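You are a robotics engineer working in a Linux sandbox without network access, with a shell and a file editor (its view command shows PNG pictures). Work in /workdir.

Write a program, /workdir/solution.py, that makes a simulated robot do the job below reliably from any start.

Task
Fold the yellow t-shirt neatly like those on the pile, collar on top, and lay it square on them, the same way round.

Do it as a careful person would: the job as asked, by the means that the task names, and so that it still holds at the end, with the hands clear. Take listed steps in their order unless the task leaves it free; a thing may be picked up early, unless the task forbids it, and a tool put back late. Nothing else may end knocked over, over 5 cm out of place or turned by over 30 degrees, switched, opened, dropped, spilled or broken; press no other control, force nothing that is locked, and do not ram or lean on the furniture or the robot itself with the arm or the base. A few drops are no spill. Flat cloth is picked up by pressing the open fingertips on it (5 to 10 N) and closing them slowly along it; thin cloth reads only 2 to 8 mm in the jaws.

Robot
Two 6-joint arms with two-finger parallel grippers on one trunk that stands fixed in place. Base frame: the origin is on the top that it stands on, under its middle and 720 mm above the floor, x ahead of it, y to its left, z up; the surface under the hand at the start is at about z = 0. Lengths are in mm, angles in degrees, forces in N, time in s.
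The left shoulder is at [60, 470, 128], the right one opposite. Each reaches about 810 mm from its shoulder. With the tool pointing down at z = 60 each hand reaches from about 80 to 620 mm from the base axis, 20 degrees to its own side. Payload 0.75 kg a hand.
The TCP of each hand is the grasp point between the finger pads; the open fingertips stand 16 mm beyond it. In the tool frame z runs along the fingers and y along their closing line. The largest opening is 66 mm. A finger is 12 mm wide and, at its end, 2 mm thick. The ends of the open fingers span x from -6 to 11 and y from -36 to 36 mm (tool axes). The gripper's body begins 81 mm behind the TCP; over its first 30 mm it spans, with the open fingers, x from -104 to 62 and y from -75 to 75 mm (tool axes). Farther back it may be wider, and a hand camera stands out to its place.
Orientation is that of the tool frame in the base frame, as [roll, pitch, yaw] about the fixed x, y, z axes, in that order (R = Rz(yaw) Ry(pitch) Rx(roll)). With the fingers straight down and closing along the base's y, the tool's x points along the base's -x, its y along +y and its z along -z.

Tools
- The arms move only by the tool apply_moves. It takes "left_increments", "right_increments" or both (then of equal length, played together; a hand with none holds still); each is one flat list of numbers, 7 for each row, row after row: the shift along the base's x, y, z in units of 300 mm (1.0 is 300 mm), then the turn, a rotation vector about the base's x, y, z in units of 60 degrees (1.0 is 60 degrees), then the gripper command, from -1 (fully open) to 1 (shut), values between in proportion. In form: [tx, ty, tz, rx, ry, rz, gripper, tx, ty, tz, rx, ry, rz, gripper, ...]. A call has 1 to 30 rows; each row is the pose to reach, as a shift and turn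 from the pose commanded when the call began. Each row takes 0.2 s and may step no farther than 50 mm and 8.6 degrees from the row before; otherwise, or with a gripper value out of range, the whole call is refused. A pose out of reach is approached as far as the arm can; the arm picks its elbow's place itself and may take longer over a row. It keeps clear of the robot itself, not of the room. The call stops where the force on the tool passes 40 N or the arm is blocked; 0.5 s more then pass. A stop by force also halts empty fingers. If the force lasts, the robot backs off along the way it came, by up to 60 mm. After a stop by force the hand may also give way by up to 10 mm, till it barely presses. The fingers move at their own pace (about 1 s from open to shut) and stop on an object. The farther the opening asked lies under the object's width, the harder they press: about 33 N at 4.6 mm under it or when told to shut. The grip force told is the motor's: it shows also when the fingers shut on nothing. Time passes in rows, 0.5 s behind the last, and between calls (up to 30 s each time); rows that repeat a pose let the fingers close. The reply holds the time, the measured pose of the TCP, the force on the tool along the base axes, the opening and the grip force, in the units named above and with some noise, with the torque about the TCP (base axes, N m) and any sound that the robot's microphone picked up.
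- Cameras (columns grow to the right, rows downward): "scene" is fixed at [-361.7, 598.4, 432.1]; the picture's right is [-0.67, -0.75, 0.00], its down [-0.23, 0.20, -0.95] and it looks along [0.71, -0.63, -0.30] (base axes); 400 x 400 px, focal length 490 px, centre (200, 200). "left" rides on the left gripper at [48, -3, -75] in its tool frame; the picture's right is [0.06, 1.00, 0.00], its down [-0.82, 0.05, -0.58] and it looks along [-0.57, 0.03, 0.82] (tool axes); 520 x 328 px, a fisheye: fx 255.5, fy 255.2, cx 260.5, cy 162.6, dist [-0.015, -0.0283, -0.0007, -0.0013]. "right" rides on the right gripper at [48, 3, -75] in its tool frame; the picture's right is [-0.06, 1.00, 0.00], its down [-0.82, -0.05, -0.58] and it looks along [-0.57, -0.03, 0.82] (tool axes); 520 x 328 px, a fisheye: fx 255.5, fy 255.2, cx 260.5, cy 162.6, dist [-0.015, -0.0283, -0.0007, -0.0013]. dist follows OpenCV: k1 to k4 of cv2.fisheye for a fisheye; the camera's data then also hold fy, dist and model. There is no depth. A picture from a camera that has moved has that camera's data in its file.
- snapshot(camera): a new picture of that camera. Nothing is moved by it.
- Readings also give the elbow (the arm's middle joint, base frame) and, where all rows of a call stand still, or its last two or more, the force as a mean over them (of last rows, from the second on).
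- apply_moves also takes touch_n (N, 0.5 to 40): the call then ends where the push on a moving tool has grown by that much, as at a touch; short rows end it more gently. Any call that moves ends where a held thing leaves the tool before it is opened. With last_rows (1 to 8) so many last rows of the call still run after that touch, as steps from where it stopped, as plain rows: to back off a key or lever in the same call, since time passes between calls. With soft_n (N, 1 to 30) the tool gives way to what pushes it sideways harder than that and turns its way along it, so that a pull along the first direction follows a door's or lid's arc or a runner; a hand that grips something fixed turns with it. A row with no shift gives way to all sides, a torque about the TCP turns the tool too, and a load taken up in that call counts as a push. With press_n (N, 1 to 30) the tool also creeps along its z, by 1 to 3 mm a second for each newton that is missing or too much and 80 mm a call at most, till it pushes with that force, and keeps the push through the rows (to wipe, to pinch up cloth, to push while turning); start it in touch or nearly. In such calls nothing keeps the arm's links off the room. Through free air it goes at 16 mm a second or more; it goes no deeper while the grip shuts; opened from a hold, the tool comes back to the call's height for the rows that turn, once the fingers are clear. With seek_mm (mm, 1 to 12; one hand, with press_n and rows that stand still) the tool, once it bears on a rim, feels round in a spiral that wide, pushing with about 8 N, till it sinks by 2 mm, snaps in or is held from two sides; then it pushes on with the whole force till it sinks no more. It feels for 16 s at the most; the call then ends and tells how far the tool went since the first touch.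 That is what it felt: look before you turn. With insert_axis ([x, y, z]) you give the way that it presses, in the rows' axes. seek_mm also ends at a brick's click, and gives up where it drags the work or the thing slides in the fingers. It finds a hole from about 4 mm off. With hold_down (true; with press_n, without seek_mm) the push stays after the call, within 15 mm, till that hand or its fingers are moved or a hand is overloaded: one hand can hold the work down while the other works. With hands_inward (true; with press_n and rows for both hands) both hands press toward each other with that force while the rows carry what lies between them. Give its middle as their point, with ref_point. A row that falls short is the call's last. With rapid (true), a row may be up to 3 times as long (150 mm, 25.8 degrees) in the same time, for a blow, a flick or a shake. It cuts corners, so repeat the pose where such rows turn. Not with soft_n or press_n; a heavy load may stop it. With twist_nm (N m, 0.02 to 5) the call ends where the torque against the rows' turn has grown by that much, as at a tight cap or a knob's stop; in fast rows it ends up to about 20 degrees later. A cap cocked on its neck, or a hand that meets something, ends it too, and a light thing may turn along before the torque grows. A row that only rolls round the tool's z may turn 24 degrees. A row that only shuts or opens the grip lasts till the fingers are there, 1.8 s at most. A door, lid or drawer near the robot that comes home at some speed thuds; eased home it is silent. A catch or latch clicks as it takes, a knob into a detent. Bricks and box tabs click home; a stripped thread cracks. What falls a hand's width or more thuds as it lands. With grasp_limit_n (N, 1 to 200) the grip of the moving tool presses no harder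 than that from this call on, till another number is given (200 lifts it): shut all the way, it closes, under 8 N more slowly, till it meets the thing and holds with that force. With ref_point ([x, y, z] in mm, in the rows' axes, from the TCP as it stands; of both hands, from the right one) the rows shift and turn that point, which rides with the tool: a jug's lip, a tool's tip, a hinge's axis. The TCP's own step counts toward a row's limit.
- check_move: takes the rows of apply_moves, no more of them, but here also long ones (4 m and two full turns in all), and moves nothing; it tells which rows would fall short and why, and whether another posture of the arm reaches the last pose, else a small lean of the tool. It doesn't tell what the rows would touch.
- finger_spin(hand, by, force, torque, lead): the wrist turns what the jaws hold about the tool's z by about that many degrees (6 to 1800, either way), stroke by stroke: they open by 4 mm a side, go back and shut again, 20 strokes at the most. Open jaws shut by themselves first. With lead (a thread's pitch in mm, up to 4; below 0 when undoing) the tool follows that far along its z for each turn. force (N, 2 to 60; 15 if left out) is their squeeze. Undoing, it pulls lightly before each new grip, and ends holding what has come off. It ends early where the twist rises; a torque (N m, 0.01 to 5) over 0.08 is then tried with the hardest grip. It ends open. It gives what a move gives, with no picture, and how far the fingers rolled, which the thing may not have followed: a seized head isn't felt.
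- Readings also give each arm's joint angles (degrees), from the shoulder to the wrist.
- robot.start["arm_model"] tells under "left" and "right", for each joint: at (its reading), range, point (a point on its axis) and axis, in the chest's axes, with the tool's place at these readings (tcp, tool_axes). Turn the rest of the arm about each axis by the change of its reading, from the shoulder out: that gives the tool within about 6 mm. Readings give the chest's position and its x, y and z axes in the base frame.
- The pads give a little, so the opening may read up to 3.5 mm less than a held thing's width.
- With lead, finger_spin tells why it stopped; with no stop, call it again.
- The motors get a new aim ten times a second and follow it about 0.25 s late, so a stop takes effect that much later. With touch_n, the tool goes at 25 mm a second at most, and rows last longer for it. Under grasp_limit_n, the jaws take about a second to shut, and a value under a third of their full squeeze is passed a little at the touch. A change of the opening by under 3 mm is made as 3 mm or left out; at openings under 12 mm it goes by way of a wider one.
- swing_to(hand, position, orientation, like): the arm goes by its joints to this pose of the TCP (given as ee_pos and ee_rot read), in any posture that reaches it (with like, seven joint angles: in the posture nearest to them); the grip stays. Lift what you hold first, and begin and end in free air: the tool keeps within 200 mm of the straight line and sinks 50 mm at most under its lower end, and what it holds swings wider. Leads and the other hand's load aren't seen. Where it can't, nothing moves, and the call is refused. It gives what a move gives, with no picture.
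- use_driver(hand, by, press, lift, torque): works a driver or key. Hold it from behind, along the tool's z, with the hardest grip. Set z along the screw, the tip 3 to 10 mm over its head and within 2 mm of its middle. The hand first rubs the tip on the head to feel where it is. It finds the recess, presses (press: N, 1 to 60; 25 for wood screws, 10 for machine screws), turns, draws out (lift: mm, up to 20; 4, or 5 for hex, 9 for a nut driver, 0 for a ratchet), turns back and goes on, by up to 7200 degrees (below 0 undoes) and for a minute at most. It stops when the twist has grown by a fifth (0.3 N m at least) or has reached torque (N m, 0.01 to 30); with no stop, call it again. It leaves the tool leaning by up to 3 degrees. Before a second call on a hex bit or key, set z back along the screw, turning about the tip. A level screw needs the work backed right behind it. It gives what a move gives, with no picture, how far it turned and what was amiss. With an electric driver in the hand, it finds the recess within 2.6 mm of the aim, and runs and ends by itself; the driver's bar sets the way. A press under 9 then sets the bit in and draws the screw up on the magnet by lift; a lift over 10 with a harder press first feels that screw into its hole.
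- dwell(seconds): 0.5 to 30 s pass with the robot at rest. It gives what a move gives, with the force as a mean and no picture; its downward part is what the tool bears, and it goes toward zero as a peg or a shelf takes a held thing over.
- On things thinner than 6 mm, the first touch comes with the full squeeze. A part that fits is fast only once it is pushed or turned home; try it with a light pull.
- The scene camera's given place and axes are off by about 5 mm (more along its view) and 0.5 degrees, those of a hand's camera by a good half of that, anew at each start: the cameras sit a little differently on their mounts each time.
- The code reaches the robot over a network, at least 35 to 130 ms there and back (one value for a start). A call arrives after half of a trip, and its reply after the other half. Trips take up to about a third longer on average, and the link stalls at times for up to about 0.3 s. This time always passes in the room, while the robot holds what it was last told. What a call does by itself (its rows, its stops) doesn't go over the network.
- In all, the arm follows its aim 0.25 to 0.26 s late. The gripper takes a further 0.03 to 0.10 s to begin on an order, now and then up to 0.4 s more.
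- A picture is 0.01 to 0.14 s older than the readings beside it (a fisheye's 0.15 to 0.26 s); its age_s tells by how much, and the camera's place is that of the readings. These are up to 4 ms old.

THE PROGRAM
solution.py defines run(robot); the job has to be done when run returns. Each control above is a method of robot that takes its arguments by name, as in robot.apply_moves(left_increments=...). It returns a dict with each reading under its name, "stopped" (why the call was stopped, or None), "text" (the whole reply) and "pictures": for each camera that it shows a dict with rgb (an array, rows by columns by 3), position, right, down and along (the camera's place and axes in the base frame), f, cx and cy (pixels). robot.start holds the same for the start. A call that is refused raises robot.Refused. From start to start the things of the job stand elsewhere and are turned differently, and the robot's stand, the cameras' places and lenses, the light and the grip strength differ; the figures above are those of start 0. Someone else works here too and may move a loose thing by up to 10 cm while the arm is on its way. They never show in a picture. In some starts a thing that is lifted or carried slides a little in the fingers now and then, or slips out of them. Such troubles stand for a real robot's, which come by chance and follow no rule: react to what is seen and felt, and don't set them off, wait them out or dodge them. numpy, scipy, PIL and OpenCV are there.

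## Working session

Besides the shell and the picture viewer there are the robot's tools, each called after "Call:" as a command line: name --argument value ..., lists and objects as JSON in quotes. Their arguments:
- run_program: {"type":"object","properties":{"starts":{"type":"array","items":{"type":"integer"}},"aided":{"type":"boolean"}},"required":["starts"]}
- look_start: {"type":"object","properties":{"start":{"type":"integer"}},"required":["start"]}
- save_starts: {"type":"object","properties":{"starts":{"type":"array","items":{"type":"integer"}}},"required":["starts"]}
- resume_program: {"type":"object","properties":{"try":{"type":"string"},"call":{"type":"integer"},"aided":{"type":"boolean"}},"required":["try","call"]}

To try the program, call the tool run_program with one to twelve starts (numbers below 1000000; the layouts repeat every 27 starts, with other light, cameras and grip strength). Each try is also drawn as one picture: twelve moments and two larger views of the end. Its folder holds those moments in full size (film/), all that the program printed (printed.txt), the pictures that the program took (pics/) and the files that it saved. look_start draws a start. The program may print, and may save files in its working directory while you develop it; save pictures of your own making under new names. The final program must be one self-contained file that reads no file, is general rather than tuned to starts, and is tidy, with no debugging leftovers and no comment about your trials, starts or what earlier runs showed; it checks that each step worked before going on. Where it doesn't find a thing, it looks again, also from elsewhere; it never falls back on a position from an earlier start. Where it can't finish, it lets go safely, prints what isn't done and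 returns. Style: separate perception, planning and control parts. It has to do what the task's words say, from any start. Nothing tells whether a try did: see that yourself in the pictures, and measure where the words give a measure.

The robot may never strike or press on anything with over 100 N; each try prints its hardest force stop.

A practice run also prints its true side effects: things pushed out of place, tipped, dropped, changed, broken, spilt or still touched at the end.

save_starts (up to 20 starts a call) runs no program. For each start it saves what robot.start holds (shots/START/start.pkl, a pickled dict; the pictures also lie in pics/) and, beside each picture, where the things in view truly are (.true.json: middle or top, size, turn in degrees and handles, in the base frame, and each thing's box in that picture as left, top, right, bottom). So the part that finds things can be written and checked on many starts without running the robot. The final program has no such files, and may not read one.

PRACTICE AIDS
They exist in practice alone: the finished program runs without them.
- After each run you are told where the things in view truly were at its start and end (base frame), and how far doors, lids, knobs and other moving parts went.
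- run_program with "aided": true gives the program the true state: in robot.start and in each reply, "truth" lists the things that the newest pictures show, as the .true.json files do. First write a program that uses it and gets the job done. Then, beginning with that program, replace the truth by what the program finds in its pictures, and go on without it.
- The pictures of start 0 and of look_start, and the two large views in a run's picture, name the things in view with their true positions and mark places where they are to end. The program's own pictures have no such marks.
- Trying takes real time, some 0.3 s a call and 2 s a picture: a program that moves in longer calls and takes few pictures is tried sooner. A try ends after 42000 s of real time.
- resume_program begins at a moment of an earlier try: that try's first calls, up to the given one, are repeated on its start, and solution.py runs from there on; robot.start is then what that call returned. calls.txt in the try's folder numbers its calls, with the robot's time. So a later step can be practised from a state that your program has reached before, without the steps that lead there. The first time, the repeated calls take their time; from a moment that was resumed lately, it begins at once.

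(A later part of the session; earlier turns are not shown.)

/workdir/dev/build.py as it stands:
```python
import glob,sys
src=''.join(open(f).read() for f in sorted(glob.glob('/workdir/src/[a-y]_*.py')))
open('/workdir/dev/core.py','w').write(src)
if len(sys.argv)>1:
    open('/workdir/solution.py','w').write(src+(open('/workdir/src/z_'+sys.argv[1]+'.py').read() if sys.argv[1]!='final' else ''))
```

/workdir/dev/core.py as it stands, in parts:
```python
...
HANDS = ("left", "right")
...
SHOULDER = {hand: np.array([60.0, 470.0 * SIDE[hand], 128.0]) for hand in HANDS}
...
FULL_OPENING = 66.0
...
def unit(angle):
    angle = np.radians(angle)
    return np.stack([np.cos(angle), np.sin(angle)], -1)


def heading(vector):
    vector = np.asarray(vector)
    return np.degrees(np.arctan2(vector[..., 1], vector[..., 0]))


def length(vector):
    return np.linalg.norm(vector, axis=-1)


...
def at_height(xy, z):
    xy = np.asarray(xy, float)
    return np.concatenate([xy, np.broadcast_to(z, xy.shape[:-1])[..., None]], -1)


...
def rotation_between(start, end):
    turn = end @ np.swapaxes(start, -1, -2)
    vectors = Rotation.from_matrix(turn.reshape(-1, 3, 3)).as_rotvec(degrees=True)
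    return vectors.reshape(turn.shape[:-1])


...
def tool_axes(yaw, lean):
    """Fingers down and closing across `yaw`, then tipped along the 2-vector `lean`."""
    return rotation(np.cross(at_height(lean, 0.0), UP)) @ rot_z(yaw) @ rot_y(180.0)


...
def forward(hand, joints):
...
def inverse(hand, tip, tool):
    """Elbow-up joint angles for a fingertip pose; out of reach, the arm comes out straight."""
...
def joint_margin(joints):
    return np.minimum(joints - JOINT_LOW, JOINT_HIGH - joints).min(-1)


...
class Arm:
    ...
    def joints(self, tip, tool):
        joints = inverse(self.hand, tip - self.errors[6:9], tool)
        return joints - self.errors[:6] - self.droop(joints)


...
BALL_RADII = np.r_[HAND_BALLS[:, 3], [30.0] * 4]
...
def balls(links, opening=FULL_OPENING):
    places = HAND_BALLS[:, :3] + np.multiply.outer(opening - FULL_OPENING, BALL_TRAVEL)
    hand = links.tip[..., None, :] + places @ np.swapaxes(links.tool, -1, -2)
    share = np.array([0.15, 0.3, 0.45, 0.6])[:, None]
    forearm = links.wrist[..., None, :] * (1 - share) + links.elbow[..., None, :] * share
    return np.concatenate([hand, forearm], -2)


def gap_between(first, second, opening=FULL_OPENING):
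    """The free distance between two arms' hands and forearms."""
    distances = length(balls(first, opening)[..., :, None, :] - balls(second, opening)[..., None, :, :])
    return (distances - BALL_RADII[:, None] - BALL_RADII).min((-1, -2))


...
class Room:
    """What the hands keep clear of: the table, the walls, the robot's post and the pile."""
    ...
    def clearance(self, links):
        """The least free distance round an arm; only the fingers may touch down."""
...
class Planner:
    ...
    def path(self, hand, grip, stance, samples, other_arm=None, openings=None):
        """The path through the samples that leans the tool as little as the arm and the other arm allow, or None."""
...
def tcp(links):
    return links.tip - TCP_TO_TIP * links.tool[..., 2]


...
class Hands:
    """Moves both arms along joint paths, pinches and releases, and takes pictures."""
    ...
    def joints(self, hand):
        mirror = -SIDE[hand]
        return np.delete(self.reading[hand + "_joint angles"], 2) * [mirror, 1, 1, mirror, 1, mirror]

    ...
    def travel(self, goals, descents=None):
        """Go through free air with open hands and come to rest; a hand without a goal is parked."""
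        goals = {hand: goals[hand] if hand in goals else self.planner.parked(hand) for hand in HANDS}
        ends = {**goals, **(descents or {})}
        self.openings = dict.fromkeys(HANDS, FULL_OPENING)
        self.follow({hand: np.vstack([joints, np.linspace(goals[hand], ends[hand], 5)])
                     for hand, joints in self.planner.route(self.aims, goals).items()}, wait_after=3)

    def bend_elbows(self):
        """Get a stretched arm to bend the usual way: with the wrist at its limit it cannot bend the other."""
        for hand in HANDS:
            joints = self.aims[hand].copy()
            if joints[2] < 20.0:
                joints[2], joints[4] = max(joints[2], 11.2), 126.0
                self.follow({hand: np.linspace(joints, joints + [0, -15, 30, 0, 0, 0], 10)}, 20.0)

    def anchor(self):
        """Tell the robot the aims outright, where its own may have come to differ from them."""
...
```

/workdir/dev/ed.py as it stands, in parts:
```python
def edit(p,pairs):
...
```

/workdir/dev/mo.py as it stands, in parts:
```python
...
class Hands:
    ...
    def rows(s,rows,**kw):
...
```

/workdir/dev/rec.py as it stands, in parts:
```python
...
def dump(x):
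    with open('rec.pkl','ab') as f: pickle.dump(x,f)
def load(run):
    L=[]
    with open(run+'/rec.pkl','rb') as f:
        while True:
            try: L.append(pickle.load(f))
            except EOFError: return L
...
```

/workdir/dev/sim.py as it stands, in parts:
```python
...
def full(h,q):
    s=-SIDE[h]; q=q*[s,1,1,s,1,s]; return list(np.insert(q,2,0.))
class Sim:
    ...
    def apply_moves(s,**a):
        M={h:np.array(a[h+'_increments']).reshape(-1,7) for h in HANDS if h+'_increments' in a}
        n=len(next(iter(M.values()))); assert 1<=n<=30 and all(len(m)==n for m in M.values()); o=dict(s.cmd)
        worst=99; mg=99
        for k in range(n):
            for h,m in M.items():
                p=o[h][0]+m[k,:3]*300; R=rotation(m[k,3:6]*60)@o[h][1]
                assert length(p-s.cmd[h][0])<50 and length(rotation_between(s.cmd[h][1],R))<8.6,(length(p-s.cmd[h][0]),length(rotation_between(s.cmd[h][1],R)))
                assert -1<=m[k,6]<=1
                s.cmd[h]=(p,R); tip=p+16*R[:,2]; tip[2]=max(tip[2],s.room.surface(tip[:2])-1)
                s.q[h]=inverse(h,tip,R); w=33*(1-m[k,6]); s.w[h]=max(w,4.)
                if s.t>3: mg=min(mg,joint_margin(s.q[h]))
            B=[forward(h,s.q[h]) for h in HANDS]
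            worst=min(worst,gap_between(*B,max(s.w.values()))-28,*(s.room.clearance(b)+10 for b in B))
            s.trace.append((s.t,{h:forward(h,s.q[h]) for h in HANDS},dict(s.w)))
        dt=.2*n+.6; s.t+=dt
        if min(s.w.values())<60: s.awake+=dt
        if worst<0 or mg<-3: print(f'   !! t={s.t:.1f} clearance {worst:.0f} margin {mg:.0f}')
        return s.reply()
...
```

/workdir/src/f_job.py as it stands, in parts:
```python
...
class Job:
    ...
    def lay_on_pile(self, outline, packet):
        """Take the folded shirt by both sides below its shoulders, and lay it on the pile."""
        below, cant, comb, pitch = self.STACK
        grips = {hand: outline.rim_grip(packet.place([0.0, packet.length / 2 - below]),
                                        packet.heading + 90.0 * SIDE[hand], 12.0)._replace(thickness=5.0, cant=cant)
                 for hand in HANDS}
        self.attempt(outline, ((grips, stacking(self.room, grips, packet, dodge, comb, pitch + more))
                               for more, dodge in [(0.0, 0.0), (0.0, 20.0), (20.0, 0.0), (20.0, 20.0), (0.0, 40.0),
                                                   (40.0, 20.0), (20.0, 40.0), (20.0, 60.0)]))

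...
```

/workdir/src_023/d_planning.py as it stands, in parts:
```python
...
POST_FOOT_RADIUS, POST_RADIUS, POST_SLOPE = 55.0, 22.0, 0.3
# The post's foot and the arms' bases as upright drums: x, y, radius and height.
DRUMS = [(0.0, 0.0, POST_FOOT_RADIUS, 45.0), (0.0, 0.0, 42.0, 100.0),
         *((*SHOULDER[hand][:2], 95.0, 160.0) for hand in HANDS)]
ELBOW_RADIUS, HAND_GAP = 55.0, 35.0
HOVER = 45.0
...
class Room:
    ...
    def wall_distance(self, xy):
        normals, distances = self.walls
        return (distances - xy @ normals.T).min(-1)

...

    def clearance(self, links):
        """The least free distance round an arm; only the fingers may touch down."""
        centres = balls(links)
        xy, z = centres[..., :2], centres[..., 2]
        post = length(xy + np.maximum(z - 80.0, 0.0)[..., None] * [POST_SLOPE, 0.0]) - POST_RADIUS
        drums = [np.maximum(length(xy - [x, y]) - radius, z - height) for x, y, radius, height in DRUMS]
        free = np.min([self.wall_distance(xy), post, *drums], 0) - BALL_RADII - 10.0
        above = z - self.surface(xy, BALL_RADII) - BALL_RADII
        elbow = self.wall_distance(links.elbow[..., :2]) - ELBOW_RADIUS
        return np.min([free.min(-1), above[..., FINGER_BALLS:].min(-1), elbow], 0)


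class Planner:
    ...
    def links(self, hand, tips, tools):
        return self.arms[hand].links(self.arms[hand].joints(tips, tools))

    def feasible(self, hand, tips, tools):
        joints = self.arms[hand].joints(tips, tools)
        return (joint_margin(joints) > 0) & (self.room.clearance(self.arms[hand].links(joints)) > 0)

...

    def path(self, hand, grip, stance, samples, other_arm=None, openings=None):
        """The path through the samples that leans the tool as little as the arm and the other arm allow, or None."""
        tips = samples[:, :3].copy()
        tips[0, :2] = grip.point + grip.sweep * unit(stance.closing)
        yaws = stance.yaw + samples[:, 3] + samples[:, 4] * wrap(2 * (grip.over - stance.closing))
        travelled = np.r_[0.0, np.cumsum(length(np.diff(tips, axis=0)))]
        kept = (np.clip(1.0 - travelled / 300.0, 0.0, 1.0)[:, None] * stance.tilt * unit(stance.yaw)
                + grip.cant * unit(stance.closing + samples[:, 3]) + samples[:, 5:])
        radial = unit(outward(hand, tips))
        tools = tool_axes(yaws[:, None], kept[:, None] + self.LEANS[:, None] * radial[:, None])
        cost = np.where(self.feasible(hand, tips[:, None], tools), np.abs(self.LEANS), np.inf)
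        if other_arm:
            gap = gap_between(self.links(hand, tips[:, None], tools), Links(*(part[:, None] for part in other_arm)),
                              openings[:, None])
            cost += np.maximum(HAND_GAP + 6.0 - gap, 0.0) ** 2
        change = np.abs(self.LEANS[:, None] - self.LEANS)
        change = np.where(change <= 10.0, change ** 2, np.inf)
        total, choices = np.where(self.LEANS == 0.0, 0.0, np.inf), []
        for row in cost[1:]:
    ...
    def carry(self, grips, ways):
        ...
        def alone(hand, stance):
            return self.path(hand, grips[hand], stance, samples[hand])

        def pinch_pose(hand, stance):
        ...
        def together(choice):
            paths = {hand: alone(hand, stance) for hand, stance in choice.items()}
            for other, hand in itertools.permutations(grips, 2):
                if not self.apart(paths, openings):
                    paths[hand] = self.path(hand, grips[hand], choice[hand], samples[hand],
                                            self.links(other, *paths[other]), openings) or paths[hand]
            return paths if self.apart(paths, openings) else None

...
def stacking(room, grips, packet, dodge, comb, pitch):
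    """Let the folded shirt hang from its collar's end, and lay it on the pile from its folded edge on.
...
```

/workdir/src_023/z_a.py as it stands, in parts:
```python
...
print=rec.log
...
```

```bash
cd /workdir; cat > src/z_p.py <<'E'

import pickle,time
def run(robot):
    room=Room(); H=Hands(robot,room); H.bend_elbows(); rng=np.random.default_rng(int(robot.start['left_ee_pos'][0]*10)); out=[]; t0=time.time()
    def go(poses):
        H.travel({h:H.arms[h].joints(np.array(p,float),T) for h,(p,T) in poses.items()}); H.anchor()
    def probe(kind,hand,tips,tools):
        o=forward(hand,H.aims[hand]); rows=np.c_[(tips-16*tools[:,:,2]-tcp(o))/300,rotation_between(o.tool,tools)/60,np.full(len(tips),1-2*46/66)]
        try: r=robot.check_move(**{hand+'_increments':rows.ravel().tolist()})
        except robot.Refused as e: r={'text':'REFUSED '+str(e)}
        out.append(dict(kind=kind,hand=hand,tips=tips,tools=tools,reply={k:v for k,v in r.items() if k!='pictures'},aims=dict(H.aims)))
        if len(out)%40==1: print(kind,r['text'][:500])
    for yaw in(0.,90.,180.):
        go({'right':((200,-270,200),tool_axes(yaw,np.zeros(2)))})
        for _ in range(30):
            a=rng.uniform(40,115); z=rng.choice([10,50,55,60,100,150]); T=tool_axes(yaw+rng.uniform(-25,25),rng.uniform(-20,20,2))
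            r=np.linspace(250,76,30); tips=at_height(SHOULDER['right'][:2]+r[:,None]*unit(a),z)
            probe('base','right',tips,np.repeat(T[None],30,0))
    for yaw in(0.,180.,60.):
        go({'left':((200,-100,240),tool_axes(yaw,np.array([0.,-30.])))})
        for _ in range(30):
            y=rng.uniform(-190,-70); z=rng.choice([60,130,200,240]); T=tool_axes(yaw+rng.uniform(-25,25),np.array([rng.uniform(-30,10),-rng.uniform(25,50)]))
            tips=np.c_[np.linspace(120,-112,30),np.full(30,y),np.full(30,z)]
            probe('post','left',tips,np.repeat(T[None],30,0))
    for yr in(0.,180.,90.):
      for yl in(0.,180.,90.):
        go({'right':((250,-160,80),tool_axes(yr,np.array([0.,15.]))),'left':((250,100,80),tool_axes(yl,np.array([0.,-20.])))})
        for _ in range(12):
            T=tool_axes(yl+rng.uniform(-25,25),np.array([rng.uniform(-20,20),-rng.uniform(5,45)]))
            tips=np.c_[np.full(30,250+rng.uniform(-20,20)),np.linspace(50,-124,30),np.full(30,80.)]
            probe('hand','left',tips,np.repeat(T[None],30,0))
    pickle.dump(out,open('probe.pkl','wb')); print(len(out),time.time()-t0)
E
python3 dev/build.py p
```

```text
(no output)
```

Call:
run_program --starts '[0]'

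```text
start 0: the program ran to its end; ended at 133 s after 316 calls; force stops 0; side effects: none; picture: runs/023_start0/film.png
truly, at the start (base frame, mm): yellow t-shirt middle [143.0, 121.0, 22.0], its own corners (two of the hem, then the upper outer ends) [[96.0, 91.0, 3.0], [146.0, 127.0, 2.0], [184.0, 64.0, 1.0], [84.0, 229.0, 1.0]], the middle of its top edge [184.0, 162.0, 2.0], 22% lying open; folded t-shirt middle [153.0, -220.0, 31.0], turned -62.0 degrees; folded t-shirt middle [155.0, -232.0, 10.0], turned -65.0 degrees
truly, at the end (base frame, mm): yellow t-shirt middle [143.0, 121.0, 22.0], its own corners (two of the hem, then the upper outer ends) [[96.0, 91.0, 3.0], [146.0, 127.0, 2.0], [184.0, 64.0, 1.0], [84.0, 229.0, 1.0]], the middle of its top edge [184.0, 162.0, 2.0], 22% lying open; folded t-shirt middle [153.0, -220.0, 31.0], turned -62.0 degrees; folded t-shirt middle [155.0, -232.0, 10.0], turned -65.0 degrees
base right hand would fall short: row 28, 29, 30 (row 28: the arm would meet the robot's body; short by 3.0 mm and 0.0 degrees; no clear posture reaches the last pose from here)
base right hand would fall short: row 20, 21, 22, 23, 24, 25, 26, 27, 28, 29, 30 (row 20: the arm would meet the robot's body; short by 5.0 mm and 0.0 degrees; no clear posture reaches the last pose from here)
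base right hand would fall short: row 20, 21, 22, 23, 24, 25, 26, 27, 28, 29, 30 (row 20: the arm would meet the robot's body; short by 7.0 mm and 0.0 degrees; no clear posture reaches the last pose from here)
post left hand would fall short: row 23, 24, 25, 26, 27, 28, 29, 30 (row 23: the arm would meet the robot's body; short by 5.0 mm and 0.0 degrees; another posture of the arm reaches the last pose)
post left hand would fall short: row 11, 12, 13, 14, 15, 16, 17, 18, 19, 20, 21, 22, 23, 24, 25, 26, 27, 28, 29, 30 (row 11: the arm would meet the robot's body; short by 7.0 mm and 0.0 degrees; no clear posture reaches the last pose from here; it does with the tool turned by [-8.0, -10.0, 7.0] degrees about the base axes)
hand left hand would fall short: row 30 (row 30: the arm is stretched; short by 4.0 mm and 0.0 degrees; no clear posture reaches the last pose from here; it does with the tool turned by [-14.0, -4.0, -3.0] degrees about the base axes)
hand every row is in reach
hand left hand would fall short: row 23, 24, 25, 26, 27, 28, 29, 30 (row 23: the arm would meet the other arm; short by 5.0 mm and 0.0 degrees; no clear posture reaches the last pose from here; it does with the tool turned by [-16.0, -25.0, 3.0] degrees about the base axes)
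288 355.4876699447632
```

```bash
cd /workdir; cat > /tmp/pr.py <<'E'
import sys; sys.path.insert(0,'/workdir/dev')
from rv import *
import pickle,re
D=pickle.load(open('/workdir/runs/023_start0/probe.pkl','rb')); room=Room()
res={'base':[],'post':[],'hand':[]}
for d in D:
    m=re.search(r'\(row (\d+): ([^;]*);',d['reply']['text'])
    if not m or 'meet' not in m[2]: continue
    k=int(m[1])-1
    if k==0: continue
    tip=(d['tips'][k]+d['tips'][k-1])/2; q=inverse(d['hand'],tip,d['tools'][k]); L=forward(d['hand'],q); C=balls(L,46.)
    if d['kind']=='base':
        r=length(C[:,:2]-SHOULDER['right'][:2])-BALL_RADII; low=C[:,2]-BALL_RADII<165; j=np.argmin(r+1e3*~low)
        res['base'].append((int(tip[2]),int(r[j]),int(j),int(C[j,2]),int(heading(tip[:2]-SHOULDER['right'][:2])),int(joint_margin(q))))
    elif d['kind']=='post':
        res['post'].append((int(tip[2]),int(room.clearance(L)),int(np.argmin(length(C[:,:2]+np.maximum(C[:,2]-80,0)[:,None]*[.3,0])-BALL_RADII))))
    else:
        O=forward('right',d['aims']['right']); res['hand'].append(int(gap_between(L,O,56.)))
for z in(10,50,55,60,100,150): print(z,sorted([x[1:4] for x in res['base'] if x[0]==z]))
for z in(60,130,200,240): print('post',z,sorted([x[1:] for x in res['post'] if x[0]==z]))
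print(sorted(res['hand']))
E
python3 /tmp/pr.py | tr -d ' '
```

```text
10[(74,8,116),(85,7,118),(96,6,101),(96,6,126),(97,6,102),(100,4,125),(103,8,152),(104,6,123),(107,4,128),(109,4,129),(109,6,115),(111,6,95),(111,7,114),(113,4,127),(113,4,128),(116,4,132),(117,4,127),(120,4,107)]
50[(58,7,141),(59,7,139),(64,6,138),(75,7,150),(77,6,135),(79,7,131),(82,6,136),(83,6,166),(85,4,167),(93,6,167),(97,6,169),(111,7,158)]
55[(50,7,141),(57,7,144),(72,4,163),(72,6,161),(72,7,158),(76,8,196),(77,6,168),(80,7,146),(87,7,164),(94,4,149),(100,7,160),(102,7,160),(105,4,176),(119,1,64)]
60[(44,7,136),(59,4,152),(67,4,165),(68,6,163),(70,6,155),(72,7,161),(74,4,158),(74,4,165),(76,7,166),(77,6,170),(85,4,169),(86,6,170),(92,6,168),(94,4,178),(95,6,175),(95,6,178),(99,7,167),(118,0,72)]
100[(27,7,183),(48,3,155),(50,2,151),(53,3,158),(54,3,160),(58,2,160),(58,3,150),(59,2,160),(63,2,161),(68,3,149),(71,2,150),(89,3,143)]
150[]
post60[(-23,11),(-18,8),(-15,8),(-15,12),(-14,6),(-14,6),(-13,6),(-11,8),(-9,8),(-7,7),(-6,8),(-5,7),(-4,6),(-4,8),(-1,6),(-1,8),(6,12)]
post130[(-24,11),(-22,7),(-22,10),(-21,7),(-21,11),(-21,11),(-20,8),(-20,11),(-19,11),(-18,11),(-14,6),(-14,12),(-13,7),(-13,8),(-13,8),(-12,6),(-12,8),(-11,3),(-11,8),(-10,4),(-9,4),(-8,6),(-6,3),(-6,6),(-6,6),(-5,8),(-3,6),(2,12),(8,12)]
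post200[(-20,7),(-16,6),(-13,6),(-12,8),(-12,8),(-10,8),(-9,6),(-9,7),(-9,8),(-9,8),(-8,2),(-8,6),(-7,3),(-6,6),(-6,8),(-5,4),(-5,8),(-1,6)]
post240[(-25,11),(-24,7),(-18,6),(-12,4),(-11,8),(-10,7),(-9,6),(-8,6),(-8,8),(-7,6),(-5,7),(-4,6),(-1,12)]
[-33,-31,-20,-19,-19,-17,-14,-13,-12,-11,-9,-9,-8,-6,-5,-4]
```

```bash
cd /workdir; cat > /tmp/pr2.py <<'E'
import sys; sys.path.insert(0,'/workdir/dev')
from rv import *
import pickle,re
D=pickle.load(open('/workdir/runs/023_start0/probe.pkl','rb')); S=[];hd=[]
for d in D:
    m=re.search(r'\(row (\d+): ([^;]*);',d['reply']['text'])
    if d['kind']!='base' or not m or 'meet' not in m[2]: continue
    k=int(m[1])-1
    if k==0: continue
    tip=(d['tips'][k]+d['tips'][k-1])/2; L=forward('right',inverse('right',tip,d['tools'][k])); S.append(balls(L,46.)-[60,-470,0])
S=np.array(S)
def dist(p):
    x,y,z=np.moveaxis(S,-1,0); mx=lambda a:np.maximum(a,0)
    box=np.sqrt(mx(np.abs(x)-p[0])**2+mx(np.abs(y)-p[1])**2+mx(z-p[2])**2)
    cyl=np.sqrt(mx(np.hypot(x,y)-p[3])**2+mx(z-p[4])**2)
    return (np.minimum(box,cyl)-BALL_RADII).min(1)-p[5]
best=min((least_squares(dist,np.array([90,90,70,55,150,10])+np.random.default_rng(i).normal(size=6)*10,loss='soft_l1',f_scale=4) for i in range(30)),key=lambda r:r.cost)
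print(best.x.round(),np.sort(dist(best.x)).round().astype(int))
x,y,z=np.moveaxis(S,-1,0)
old=(np.maximum(np.hypot(x,y)-95,z-160)-BALL_RADII-10).min(1); print(np.sort(old).round().astype(int))
for (r1,h1),(r2,h2) in [((115,80),(70,160)),((112,85),(60,165)),((115,90),(55,165))]:
    new=(np.minimum(np.maximum(np.hypot(x,y)-r1,z-h1),np.maximum(np.hypot(x,y)-r2,z-h2))-BALL_RADII-10).min(1); print(np.sort(new).round().astype(int))
E
python3 /tmp/pr2.py
```

```text
[136. 139. 119.  80. 180. -19.] [-13  -7  -7  -7  -7  -7  -4  -3  -3  -3  -3  -3  -3  -2  -2  -1  -1   0   0   0   1   1   1   1   1   1   1   1   1   1   1   1   1   1   1   1   1   1   1   1   1   1   1   1   1   1   1   1   1
   1   1   1   1   1   1   1   1   1   1   1   1   1   1   1   1   1   1   2   2   3   3   7  10  11]
[-56 -50 -47 -46 -45 -43 -43 -43 -41 -41 -40 -40 -40 -38 -36 -36 -35 -34 -33 -32 -32 -32 -31 -31 -31 -30 -30 -29 -28 -27 -26 -25 -25 -24 -23 -22 -21 -20 -19 -19 -19 -18 -15 -12 -12 -11 -10  -9  -9
  -9  -8  -7  -7  -6  -5  -5  -4  -3  -1  -1   1   3   4   5   6   7   7   8   9  11  12  13  14  16]
[-36 -31 -30 -30 -26 -26 -23 -21 -21 -21 -21 -20 -20 -19 -17 -17 -17 -16 -16 -16 -16 -16 -15 -14 -13 -13 -12 -12 -11 -11 -10 -10 -10 -10  -9  -9  -9  -8  -8  -7  -7  -7  -7  -7  -7  -6  -6  -6  -5
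  -5  -5  -5  -4  -4  -3  -3  -3  -3  -2  -2  -2  -2  -2  -2  -2  -1  -1  -1   0   1   1   1   2   3]
[-26 -21 -20 -20 -19 -18 -16 -16 -16 -14 -14 -14 -14 -13 -13 -13 -13 -13 -12 -11 -11 -11 -11 -10 -10 -10 -10  -9  -8  -8  -7  -7  -7  -6  -6  -6  -6  -6  -5  -5  -5  -5  -4  -4  -4  -4  -4  -4  -3
  -3  -3  -3  -3  -2  -2  -2  -2  -1  -1  -1  -1   0   0   0   1   1   1   1   1   2   3   4   4   4]
[-24 -23 -21 -19 -17 -17 -17 -16 -16 -16 -16 -16 -16 -16 -15 -15 -15 -14 -14 -13 -13 -13 -12 -11 -11 -11 -11 -11 -11 -11 -10 -10 -10 -10 -10 -10 -10  -9  -9  -9  -9  -9  -8  -8  -8  -7  -7  -7  -7
  -7  -7  -7  -6  -6  -6  -6  -6  -6  -5  -5  -4  -4  -4  -4  -3  -3  -2  -2  -2  -1  -1   0   1   1]
```

```bash
cd /workdir/dev; cat > /tmp/e1.py <<'E'
import sys; sys.path.insert(0,'/workdir/dev')
from ed import edit
edit('d_planning.py',[
(("# The post's foot and","ELBOW_RADIUS, "),'''# The post's foot and the arms' bases as upright blocks: x, y, half side, radius of the corners and height.
BLOCKS = [(0.0, 0.0, 0.0, POST_FOOT_RADIUS, 45.0), (0.0, 0.0, 0.0, 42.0, 100.0),
          *((*SHOULDER[hand][:2], *block) for hand in HANDS for block in [(115.0, 0.0, 99.0), (0.0, 58.0, 160.0)])]
'''),
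("ELBOW_RADIUS, HAND_GAP = 55.0, 35.0","ELBOW_RADIUS, HAND_GAP = 55.0, 30.0"),
("""    def clearance(self, links):""","""    def clearance(self, links, opening=FULL_OPENING):"""),
("        centres = balls(links)\n","        centres = balls(links, opening)\n"),
(("        drums = [","        above = "),'''        free = np.minimum(self.wall_distance(xy), post)
        for x, y, half, radius, height in BLOCKS:
            beside = np.maximum(length(np.maximum(np.abs(xy - [x, y]) - half, 0.0)) - radius, 0.0)
            free = np.minimum(free, np.hypot(beside, np.maximum(z - height, 0.0)))
        free = free - BALL_RADII - 10.0
'''),
("    def feasible(self, hand, tips, tools):","    def feasible(self, hand, tips, tools, opening=FULL_OPENING):"),
("self.room.clearance(self.arms[hand].links(joints)) > 0)","self.room.clearance(self.arms[hand].links(joints), opening) > 0)"),
("samples, other_arm=None, openings=None):","samples, openings, other_arm=None):"),
("self.feasible(hand, tips[:, None], tools), np.abs","self.feasible(hand, tips[:, None], tools, openings[:, None]), np.abs"),
("stance, samples[hand])\n","stance, samples[hand], openings)\n"),
("""choice[hand], samples[hand],
                                            self.links(other, *paths[other]), openings)""","""choice[hand], samples[hand], openings,
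                                            self.links(other, *paths[other]))"""),
])
edit('f_job.py',[
("""stacking(self.room, grips, packet, dodge, comb, pitch + more))
""","""stacking(self.room, grips, packet, dodge, share * comb, pitch + more))
"""),
("""(20.0, 40.0), (20.0, 60.0)]))""","""(20.0, 40.0), (20.0, 60.0)] for share in (1.0, 0.0)))"""),
])
E
python3 /tmp/e1.py; sed -i 's/s.room.clearance(b)+10 for b in B/s.room.clearance(b,s.w[h])+6 for h,b in zip(HANDS,B)/' sim.py; python3 build.py a; timeout 400 python3 /tmp/t7.py 0 5 10 14 17 21 22 | awk 'NR%3!=2';rm -f ../locks/*; touch ../locks/stack_0 ../locks/stack_1;  timeout 170 python3 dry.py 21 2>&1 | cut -c1-200 | tail -11
```

```text
0 [ 156.9 -214.7   28.3] [376.  84.] 117.5
     l [478.  47.] skew -3 cam 118 lean 24/48/20 r [335. -21.] skew 0 cam 115 lean 20/14/20 0s
5 [  56.  -176.   -11.8] [360.  60.] 110.0
     l [456.  12.] skew -4 cam 113 lean 29/28/21 r [305. -39.] skew 0 cam 109 lean 20/20/15 3s
10 [  85.7 -204.9   16.8] [376.  84.] 117.5
     l [478.  47.] skew -25 cam 101 lean 34/40/20 r [335. -21.] skew 0 cam 115 lean 20/1/20 1s
14 [  -3.1 -177.6   -8.4] [304.  12.] 92.5
     l [381. -65.] skew -5 cam 95 lean 34/63/43 r [221. -65.] skew 0 cam -90 lean 20/20/24 20s
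17 [  63.4 -222.2   -2.2] [376.  84.] 117.5
     l [478.  47.] skew -14 cam 109 lean 29/35/30 r [335. -21.] skew 0 cam 115 lean 20/16/8 1s
21 [  57.2 -251.4   -6.2] [360.  60.] 110.0
     l [456.  12.] skew -4 cam 113 lean 29/40/50 r [305. -39.] skew -20 cam -91 lean 20/20/13 9s
22 [  76.7 -261.9   -6.6] [376.  84.] 117.5
    unreachable
   !! t=235.5 clearance -0 margin 1
21 fold_half cpu 1.3 sim 20.4 awake 11.8  l [383. 261.] skew 0 lean 7/30/20 top 205 r [246. 217.] skew 30 lean 42/49/35 top 205
VARIANT stack (80.0, 20.0, 20.0, -20.0)
 packet [381.   36.9 -71.5 183.2 216.8]
   !! t=268.7 clearance -4 margin 3
21 lay_on_pile cpu 7.9 sim 18.0 awake 12.2  l [464.  35.] skew -14 lean 29/59/59 top 210 r [316. -15.] skew 0 lean 20/24/23 top 210
on the pile: [-0.   0.3] [  0.6 183.3 224.4  12.1]
 packet [  57.6 -251.3   -5.9  183.3  224.4]
21 lay_on_pile cpu 4.1 sim 27.2 awake 12.2  l [  98. -176.] skew -21 lean 21/40/28 top 217 r [  81. -334.] skew -87 lean 24/40/40 top 217
on the pile: [-0.   0.3] [  0.6 183.3 224.4  12.1]
21 total sim 351 awake 90
```

```bash
cd /workdir; python3 - <<'E'
import json
for i in range(27):
    T=[t for c in('scene','left','right') for t in json.load(open(f'shots/{i}/pics/000_{c}.true.json'))['things'] if t['name'][0]=='f']
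    if T: t=max(T,key=lambda t:t['centre'][2]); print(i,[int(x) for x in t['centre']],int((t['yaw']+90+180)%360-180),end=' | ')
    else: print(i,'-',end=' | ')
E
rm -f locks/*; rm -rf src_023; cp -r src src_024
```

```text
0 [153, -220, 31] 28 | 1 [124, -203, 31] 31 | 2 [171, -217, 31] -14 | 3 [142, -238, 31] 18 | 4 [136, -240, 31] 1 | 5 - | 6 [144, -160, 31] -3 | 7 [96, -243, 31] -3 | 8 [153, -246, 31] 1 | 9 [155, -223, 31] -11 | 10 [78, -207, 31] 17 | 11 [122, -217, 31] 20 | 12 [153, -246, 31] -9 | 13 [114, -205, 31] -15 | 14 - | 15 [180, -246, 31] -11 | 16 [161, -203, 31] 5 | 17 [59, -225, 31] -5 | 18 [132, -219, 31] 7 | 19 [84, -214, 31] 3 | 20 [111, -218, 31] -16 | 21 [53, -247, 31] -7 | 22 [70, -258, 31] -9 | 23 [141, -254, 31] 5 | 24 [129, -215, 31] -13 | 25 [79, -225, 31] 3 | 26 [117, -207, 31] 29 | 
```

```bash
cd /workdir && ls && ls locks && wc -l src/*.py solution.py && cat src/z_a.py
```

```text
dev
locks
pics
runs
shots
solution.py
src
src_019
src_020
src_024
start0
   178 src/a_geometry.py
   397 src/b_perception.py
   113 src/c_shape.py
   396 src/d_planning.py
   195 src/e_control.py
   236 src/f_job.py
    83 src/z_a.py
    32 src/z_p.py
  1598 solution.py
  3228 total

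import sys,os; sys.path.insert(0,'/workdir/dev')
import rec,time,traceback
print=rec.log
def pick(stage,options):
    k=0
    while True:
        try: os.close(os.open(f'/workdir/locks/{stage}_{k}',os.O_CREAT|os.O_EXCL)); break
        except FileExistsError: k+=1
    print('VARIANT',stage,options[k%len(options)]); return options[k%len(options)]
HALVES=[(10.,20.,50.,0.),(3.,20.,50.,0.),(14.,28.,60.,0.),(10.,20.,35.,0.)]
STACKS=[(60.,20.,20.,0.),(45.,20.,40.,0.),(80.,20.,20.,-20.)]
class Dev(Job):
    picked=None
    def variant(self,name,options):
        self.picked=self.picked or {}
        if name not in self.picked: self.picked[name]=pick(name,options)
        return self.picked[name]
    def look(self,height):
        o=Job.look(self,height)
        rec.dump(dict(kind='look',n=self.hands.robot.n,height=height,nviews=len(o.views),play=[v.play for v in o.views],errors={h:a.errors for h,a in self.hands.arms.items()},points=o.points,truth=self.hands.robot.Y,pile=tuple(self.room.pile),top=self.room.pile_top,walls=self.room.walls,shape=self.shape and (tuple(self.shape.frame),self.shape.folds)))
        return o
    def require(self,c,t):
        if not c:
            print('REQUIRE',t)
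            if self.stage==self.fold_sides: self.enter(self.halve); raise Setback(t)
    def fold_side(self,outline,fold,*a):
        print(' fold',np.round(fold,1),[int(x) for x in a],'shape',self.shape.frame.centre,round(self.shape.frame.heading,1),np.ravel(self.shape.folds),round(self.shape.misfit(outline),1)); Job.fold_side(self,outline,fold,*a)
    def fold_half(self,o,b):
        self.HALF=self.variant('half',HALVES); print(' strip',np.r_[b.centre,b[1:]]); Job.fold_half(self,o,b)
    def lay_on_pile(self,o,b):
        self.STACK=self.variant('stack',STACKS); print(' packet',np.r_[b.centre,b[1:]]); Job.lay_on_pile(self,o,b)
    def inspect(self):
        R=self.hands.robot; R.snapshot(camera='scene'); o=self.look(self.room.pile_top+14.); p=self.room.pile
        b,seam=collar_box(o.views,'yellow',o.points,self.room.pile_top+20.)
        print('on the pile:',p.local(b.centre),np.round([wrap(b.heading-p.heading),b.width,b.length,100*seam],1),); self.tries+=1
        if self.tries<2 and b.length<260 and b.width<235 and abs(wrap(b.heading-p.heading))<25: self.lay_on_pile(o,b)
        else: self.stage=None
def traced(name):
    f=getattr(Dev,name)
    def g(self,*a,**k):
        print('STEP',name,'call',self.hands.robot.n,'real',round(time.time()-self.hands.robot.t0)); self.hands.robot.tag=name; return f(self,*a,**k)
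    setattr(Dev,name,g)
for name in('drag','lay_by_hem','lay_by_ends','fold_side','fold_half','lay_on_pile'): traced(name)
_carry=Hands.carry
def carry(self,plan,outline):
    z=next(iter(plan.paths.values())).tips[:,2]; r=list(plan.rests)
    plan=plan._replace(rests=r)
    rec.dump(dict(kind='plan',n=self.robot.n,tag=self.robot.tag,paths={h:tuple(p) for h,p in plan.paths.items()},rests=plan.rests,grips={h:tuple(c) for h,c in plan.grips.items()})); return _carry(self,plan,outline)
Hands.carry=carry
_shift=Outline.shift_in
def shift_in(self,*a):
    s=_shift(self,*a); print('  shift',s); return s
Outline.shift_in=shift_in
def resume(job,R):
    import glob
    for run in sorted(glob.glob('/workdir/runs/0[2-9]*_start*'),reverse=True):
        if not os.path.exists(run+'/log.txt') or open(run+'/log.txt').readline().startswith('resumed'): continue
        if not any(abs(float(l.split()[1])-R.start['time_s'])<.06 for l in open(run+'/calls.txt')): continue
        L=rec.load(run); at=[i for i,e in enumerate(L) if e['kind']=='call' and e['reply'].get('time_s')==R.start['time_s'] and np.allclose(e['reply'].get('left_joint angles',0),R.start['left_joint angles'],atol=.3)]
        if at: break
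    else: raise RuntimeError('no source run')
    print('resumed',run,L[at[0]]['n']); H=job.hands; V=[]
    for e in L:
        if e['kind']=='call' and len(V)<20:
            if e['name']!='snapshot': H.reading=e['reply']
            else: c=e['args']['camera']; V.append(View(H.arms[c],e['reply']['pictures'][c],H.joints(c))); H.fingers[c]=H.fingers.get(c,True)&~V[-1].open
    H.reading=R.start; calibrate(H.arms,V); job.reference=table_texture(V); job.room.walls=find_walls(V); job.room.pile,job.room.pile_top=find_pile(V); job.placement=choose_placement(job.room,job.room.pile.width)
    k=[e for e in L[:at[0]+2] if e['kind']=='look'][-1]; tag=[e for e in L[at[0]:] if e['kind']=='plan'][0]['tag']
    job.shape=Shape(*k['shape'][0][:2],k['shape'][1]); job.box=job.shape.frame._replace(heading=job.shape.frame.heading-180.)
    job.enter({'fold_half':job.halve,'lay_on_pile':job.stack,'fold_side':job.fold_sides if job.shape.folds else job.spread}.get(tag,job.spread))
def script(job,R):
    if R.start['time_s']>0: resume(job,R)
    else: job.survey()
    print('pile',np.r_[job.room.pile.centre,job.room.pile[1:]],job.room.pile_top,'placement',job.placement.frame[:2]); bad=0
    while job.stage and bad<6:
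        if time.time()-R.t0>(2700 if job.stage==job.spread else 5000): job.look(3.); return
        try: job.stage()
        except (Setback,R.Refused) as e: print('SETBACK',e); bad+=1; job.recover()
def run(robot):
    R=rec.Rec(robot)
    try: script(Dev(R),R)
    except Exception: print(traceback.format_exc())
```

```bash
cd /workdir && cat src/f_job.py
```

```text
# ---------------------------------------------------------------------------
# The job
# ---------------------------------------------------------------------------

STEP_LIMIT = 60
HEM_FITS, SHIRT_FITS = 7.0, 14.0
FRONT_SEAM = 0.03
TAPER = 2.0


class Job:
    """Looks at the shirt, checks the last step, and has the hands do the next."""

    HALF = (10.0, 20.0, 50.0, 0.0)
    STACK = (60.0, 20.0, 20.0, 0.0)

    def __init__(self, robot):
        self.room = Room()
        self.hands = Hands(robot, self.room)
        self.stage = self.survey
        self.reference = self.placement = self.shape = self.box = None
        self.held, self.misses = [], []
        self.lays = self.tries = 0

    def enter(self, stage):
        self.stage, self.tries = stage, 0

    def require(self, condition, trouble):
        """Begin anew with spreading the shirt unless the condition holds."""
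        if not condition:
            self.enter(self.spread)
            raise Setback(trouble)

    # Looking

    def survey(self):
        self.hands.bend_elbows()
        views = self.hands.views(LOOK + LOOK_AGAIN + SURVEY)
        calibrate(self.hands.arms, views)
        self.reference = table_texture(views)
        self.room.walls = find_walls(views)
        self.room.pile, self.room.pile_top = find_pile(views)
        self.placement = choose_placement(self.room, self.room.pile.width)
        self.enter(self.spread)

    def views(self, stations):
        views = self.hands.views(stations)
        for view in views:
            register(view, self.reference)
        return views

    def look(self, height):
        views = self.views(LOOK)
        try:
            outline = Outline(views, height)
            if outline.poorly_seen < 0.02:
                return outline
        except Setback:
            pass
        return Outline(views + self.views(LOOK_AGAIN), height)

    # Moving the cloth

    def attempt(self, outline, options):
        """Carry out the first of the options, pairs of grips and ways, that the hands can reach."""
        for grips, ways in options:
            spots = np.array([grip.point for grip in grips.values()])
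            if sum(length(spots[:, None] - miss).min(1).max() < 25.0 for miss in self.misses) >= 2:
                continue
            try:
                plan = self.hands.planner.carry(grips, ways)
            except Unreachable:
                continue
            self.misses.append(spots)
            self.hands.carry(plan, outline)
            self.misses.clear()
            return [way[-1].point for way in ways.values()]
        raise Unreachable("the hands cannot reach the shirt as it lies")

    def drag(self, outline, corners):
        """Hang the shirt from one corner and trail it out on the table."""
        self.lays = 0
        self.held = self.attempt(outline, (
            ({"left": grip}, {"left": dragging(self.room, grip, grip.inward + 180.0 + swerve, more)})
            for grip in map(outline.grip, corners)
            for swerve in (0.0, -45.0, 45.0, -90.0, 90.0) for more in (0.0, 360.0, -360.0)))

    def lay_by_ends(self, outline, corners):
        """Hold the shirt by two corners, and lay it out away from the robot."""
        grips = dict(zip(HANDS, sorted(map(outline.grip, corners), key=lambda grip: -grip.point[1])))
        gap = min(length(grips["left"].point - grips["right"].point) + 10.0, SLEEVE_GAP)
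        pile_side = max(self.room.pile.place([side * self.room.pile.width / 2, self.room.pile.length / 2])[1]
                        for side in (1, -1))
        middle = np.array([min(self.room.wall_distance(np.array([300.0, 0.0])) + 225.0, 590.0),
                           np.clip(pile_side + 185.0, 70.0, 130.0)])
        ends = {hand: middle + [0.0, SIDE[hand] * gap / 2] for hand in HANDS}
        closings = {hand: -15.0 * SIDE[hand] for hand in HANDS}
        self.lays += 1
        self.held = self.attempt(outline, ((grips, laying(self.room, grips, ends, 0.0, SLEEVE_HANG, drag, closings))
                                           for drag in (90.0, 40.0, 0.0)))

    def lay_by_hem(self, outline, shape):
        """Hold the shirt by its hem corners, and lay it in its place the other side up."""
        axis, frame = shape.frame.heading, self.placement.frame
        grips = [outline.edge_grip(shape.corner(HEM, HEM_INWARD, side), axis + side * 45.0, axis)
                 for side in (1, -1)]
        grips = dict(zip(HANDS, sorted(grips, key=lambda grip: -grip.point[1])))
        gap = length(swept(grips["left"]) - swept(grips["right"])) + 2.0
        ends = {hand: frame.place([SIDE[hand] * gap / 2, HEM[1] + 25.0]) for hand in HANDS}
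        self.attempt(outline, ((grips, laying(self.room, grips, ends, frame.heading + 180.0, HEM_HANG - 10.0, drag,
                                              flipped=1.0)) for drag in (70.0, 45.0, 20.0, -10.0)))

    def fold_side(self, outline, fold, sleeve, hem):
        """Roll a side over the fold line: the left hand takes the sleeve, the right one the hem."""
        frame, side = self.shape.frame, round(unit(fold[0])[0])
        along, over = frame.local(outline.points)[:, 1], frame.heading + 90.0 * side
        sleeves = [outline.edge_grip(outline.outermost(over + 180.0, along > 60.0), over, over)]
        hems = [outline.edge_grip(outline.outermost(over + 135.0 * side, along < 0.0),
                                  frame.heading + side * 45.0, over)]
        hems += [outline.edge_grip(outline.outermost(over + 180.0, np.abs(along - HEM[1] - up) < 6.0), over, over)
                 for up in (35.0, 55.0, 75.0)]
        options = [{hand: grip for hand, grip in zip(HANDS, pair) if grip}
                   for pair in itertools.product(sleeves if sleeve else [None], hems if hem else [None])]
        self.attempt(outline, ((grips, {hand: folding(grip, frame, fold) for hand, grip in grips.items()})
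                               for grips in options))

    def fold_half(self, outline, strip):
        """Take the strip by its shoulders and lay them on its hem."""
        depth, inset, comb, lean = self.HALF
        grips = {hand: outline.rim_grip(strip.place([SIDE[hand] * (strip.width / 2 - inset), 0.0]), strip.heading, depth)
                 ._replace(inward=strip.heading + 180.0 - 60.0 * SIDE[hand], thickness=2.0) for hand in HANDS}
        self.attempt(outline, [(grips, {hand: halving(grip, strip, self.room.pile.length + 5.0, comb, lean)
                                        for hand, grip in grips.items()})])
        self.box = strip._replace(heading=strip.heading - 180.0)

    def lay_on_pile(self, outline, packet):
        """Take the folded shirt by both sides below its shoulders, and lay it on the pile."""
        below, cant, comb, pitch = self.STACK
        grips = {hand: outline.rim_grip(packet.place([0.0, packet.length / 2 - below]),
                                        packet.heading + 90.0 * SIDE[hand], 12.0)._replace(thickness=5.0, cant=cant)
                 for hand in HANDS}
        self.attempt(outline, ((grips, stacking(self.room, grips, packet, dodge, share * comb, pitch + more))
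                               for more, dodge in [(0.0, 0.0), (0.0, 20.0), (20.0, 0.0), (20.0, 20.0), (0.0, 40.0),
                                                   (40.0, 20.0), (20.0, 40.0), (20.0, 60.0)] for share in (1.0, 0.0)))

    # The stages

    def spread(self):
        """Take the next step toward a shirt that lies flat and face down in its place."""
        outline = self.look(3.0)
        held, self.held = self.held, []
        self.shape = self.placement.fitted(outline)
        frame = self.shape.frame
        if self.shape.misfit(outline) < SHIRT_FITS and abs(wrap(frame.heading - self.placement.frame.heading)) < 25.0:
            if neckline_strength(outline.views, "yellow", frame.place([0.0, COLLAR[1]]), frame.heading, 3.0) > FRONT_SEAM:
                return self.drag(outline, [outline.outermost(frame.heading + 75.0)])
            self.enter(self.fold_sides)
            return self.fold_sides(outline)
        misfit, shape = find_hem(outline)
        pair = far_pair(outline, held) if self.lays < 3 else None
        try:
            if misfit < HEM_FITS:
                return self.lay_by_hem(outline, shape)
            if pair:
                return self.lay_by_ends(outline, pair)
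        except Unreachable:
            pass

        def awkwardness(corner):
            return (corner.angle + 0.8 * abs(wrap(outward("left", outline.centre) - corner.inward))
                    + 200.0 * any(length(corner.point - point) < 100.0 for point in held))

        self.drag(outline, sorted(outline.corners(), key=awkwardness))

    def fold_sides(self, outline=None):
        """Fold in the far side and then the near one, until nothing stands out."""
        outline = outline or self.look(6.0)
        self.shape = self.shape.fitted(outline)
        points = self.shape.frame.local(outline.points)
        width = self.room.pile.width - 4.0
        offsets = [width / 2, width / 2]
        if self.shape.folds:
            offsets[1] = np.clip(width - self.shape.folds[0][1], width / 2 - 12.0, width / 2 + 12.0)
        for index, fold in enumerate(zip((-TAPER, 180.0 + TAPER), offsets)):
            beyond = beyond_fold(points, *fold)[0][:, 0]
            sleeve, hem = beyond[points[:, 1] > 0.0].max() > 25.0, beyond[points[:, 1] < -100.0].max() > 25.0
            if sleeve or hem:
                self.tries += 1
                self.require(self.tries <= 4, "the sides do not stay folded")
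                self.fold_side(outline, fold, sleeve, hem)
                if index == len(self.shape.folds):
                    self.shape = self.shape.folded_along(fold)
                return
        self.enter(self.halve)
        self.halve(outline)

    def halve(self, outline=None):
        outline = outline or self.look(8.0)
        strip = outline.long_box(self.shape.frame.heading)
        self.require(strip.length > 380.0, "the folded sides have come undone")
        self.fold_half(outline, strip)
        self.enter(self.stack)

    def stack(self):
        outline = self.look(14.0)
        packet = Box.around(outline.points, self.box.heading)
        self.require(packet.length < 260.0, "the shirt is not folded in half")
        self.room.pile = Box.around(pile_border(outline.views, self.room.pile_top), self.room.pile.heading)
        self.lay_on_pile(outline, packet)
        self.enter(self.inspect)

    def inspect(self):
        self.look(self.room.pile_top + 14.0)
        self.stage = None

    def recover(self):
        for _ in range(3):
            try:
                return self.hands.let_go()
            except (Setback, self.hands.robot.Refused) as trouble:
                print("Setback:", trouble)


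def run(robot):
    job = Job(robot)
    for _ in range(STEP_LIMIT):
        try:
            job.stage()
        except (Setback, robot.Refused) as trouble:
            print("Setback:", trouble)
            job.recover()
        if job.stage is None:
            print("The yellow t-shirt lies folded on the pile.")
            return
    print("Not done: the yellow t-shirt does not lie neatly folded on the pile.")
```

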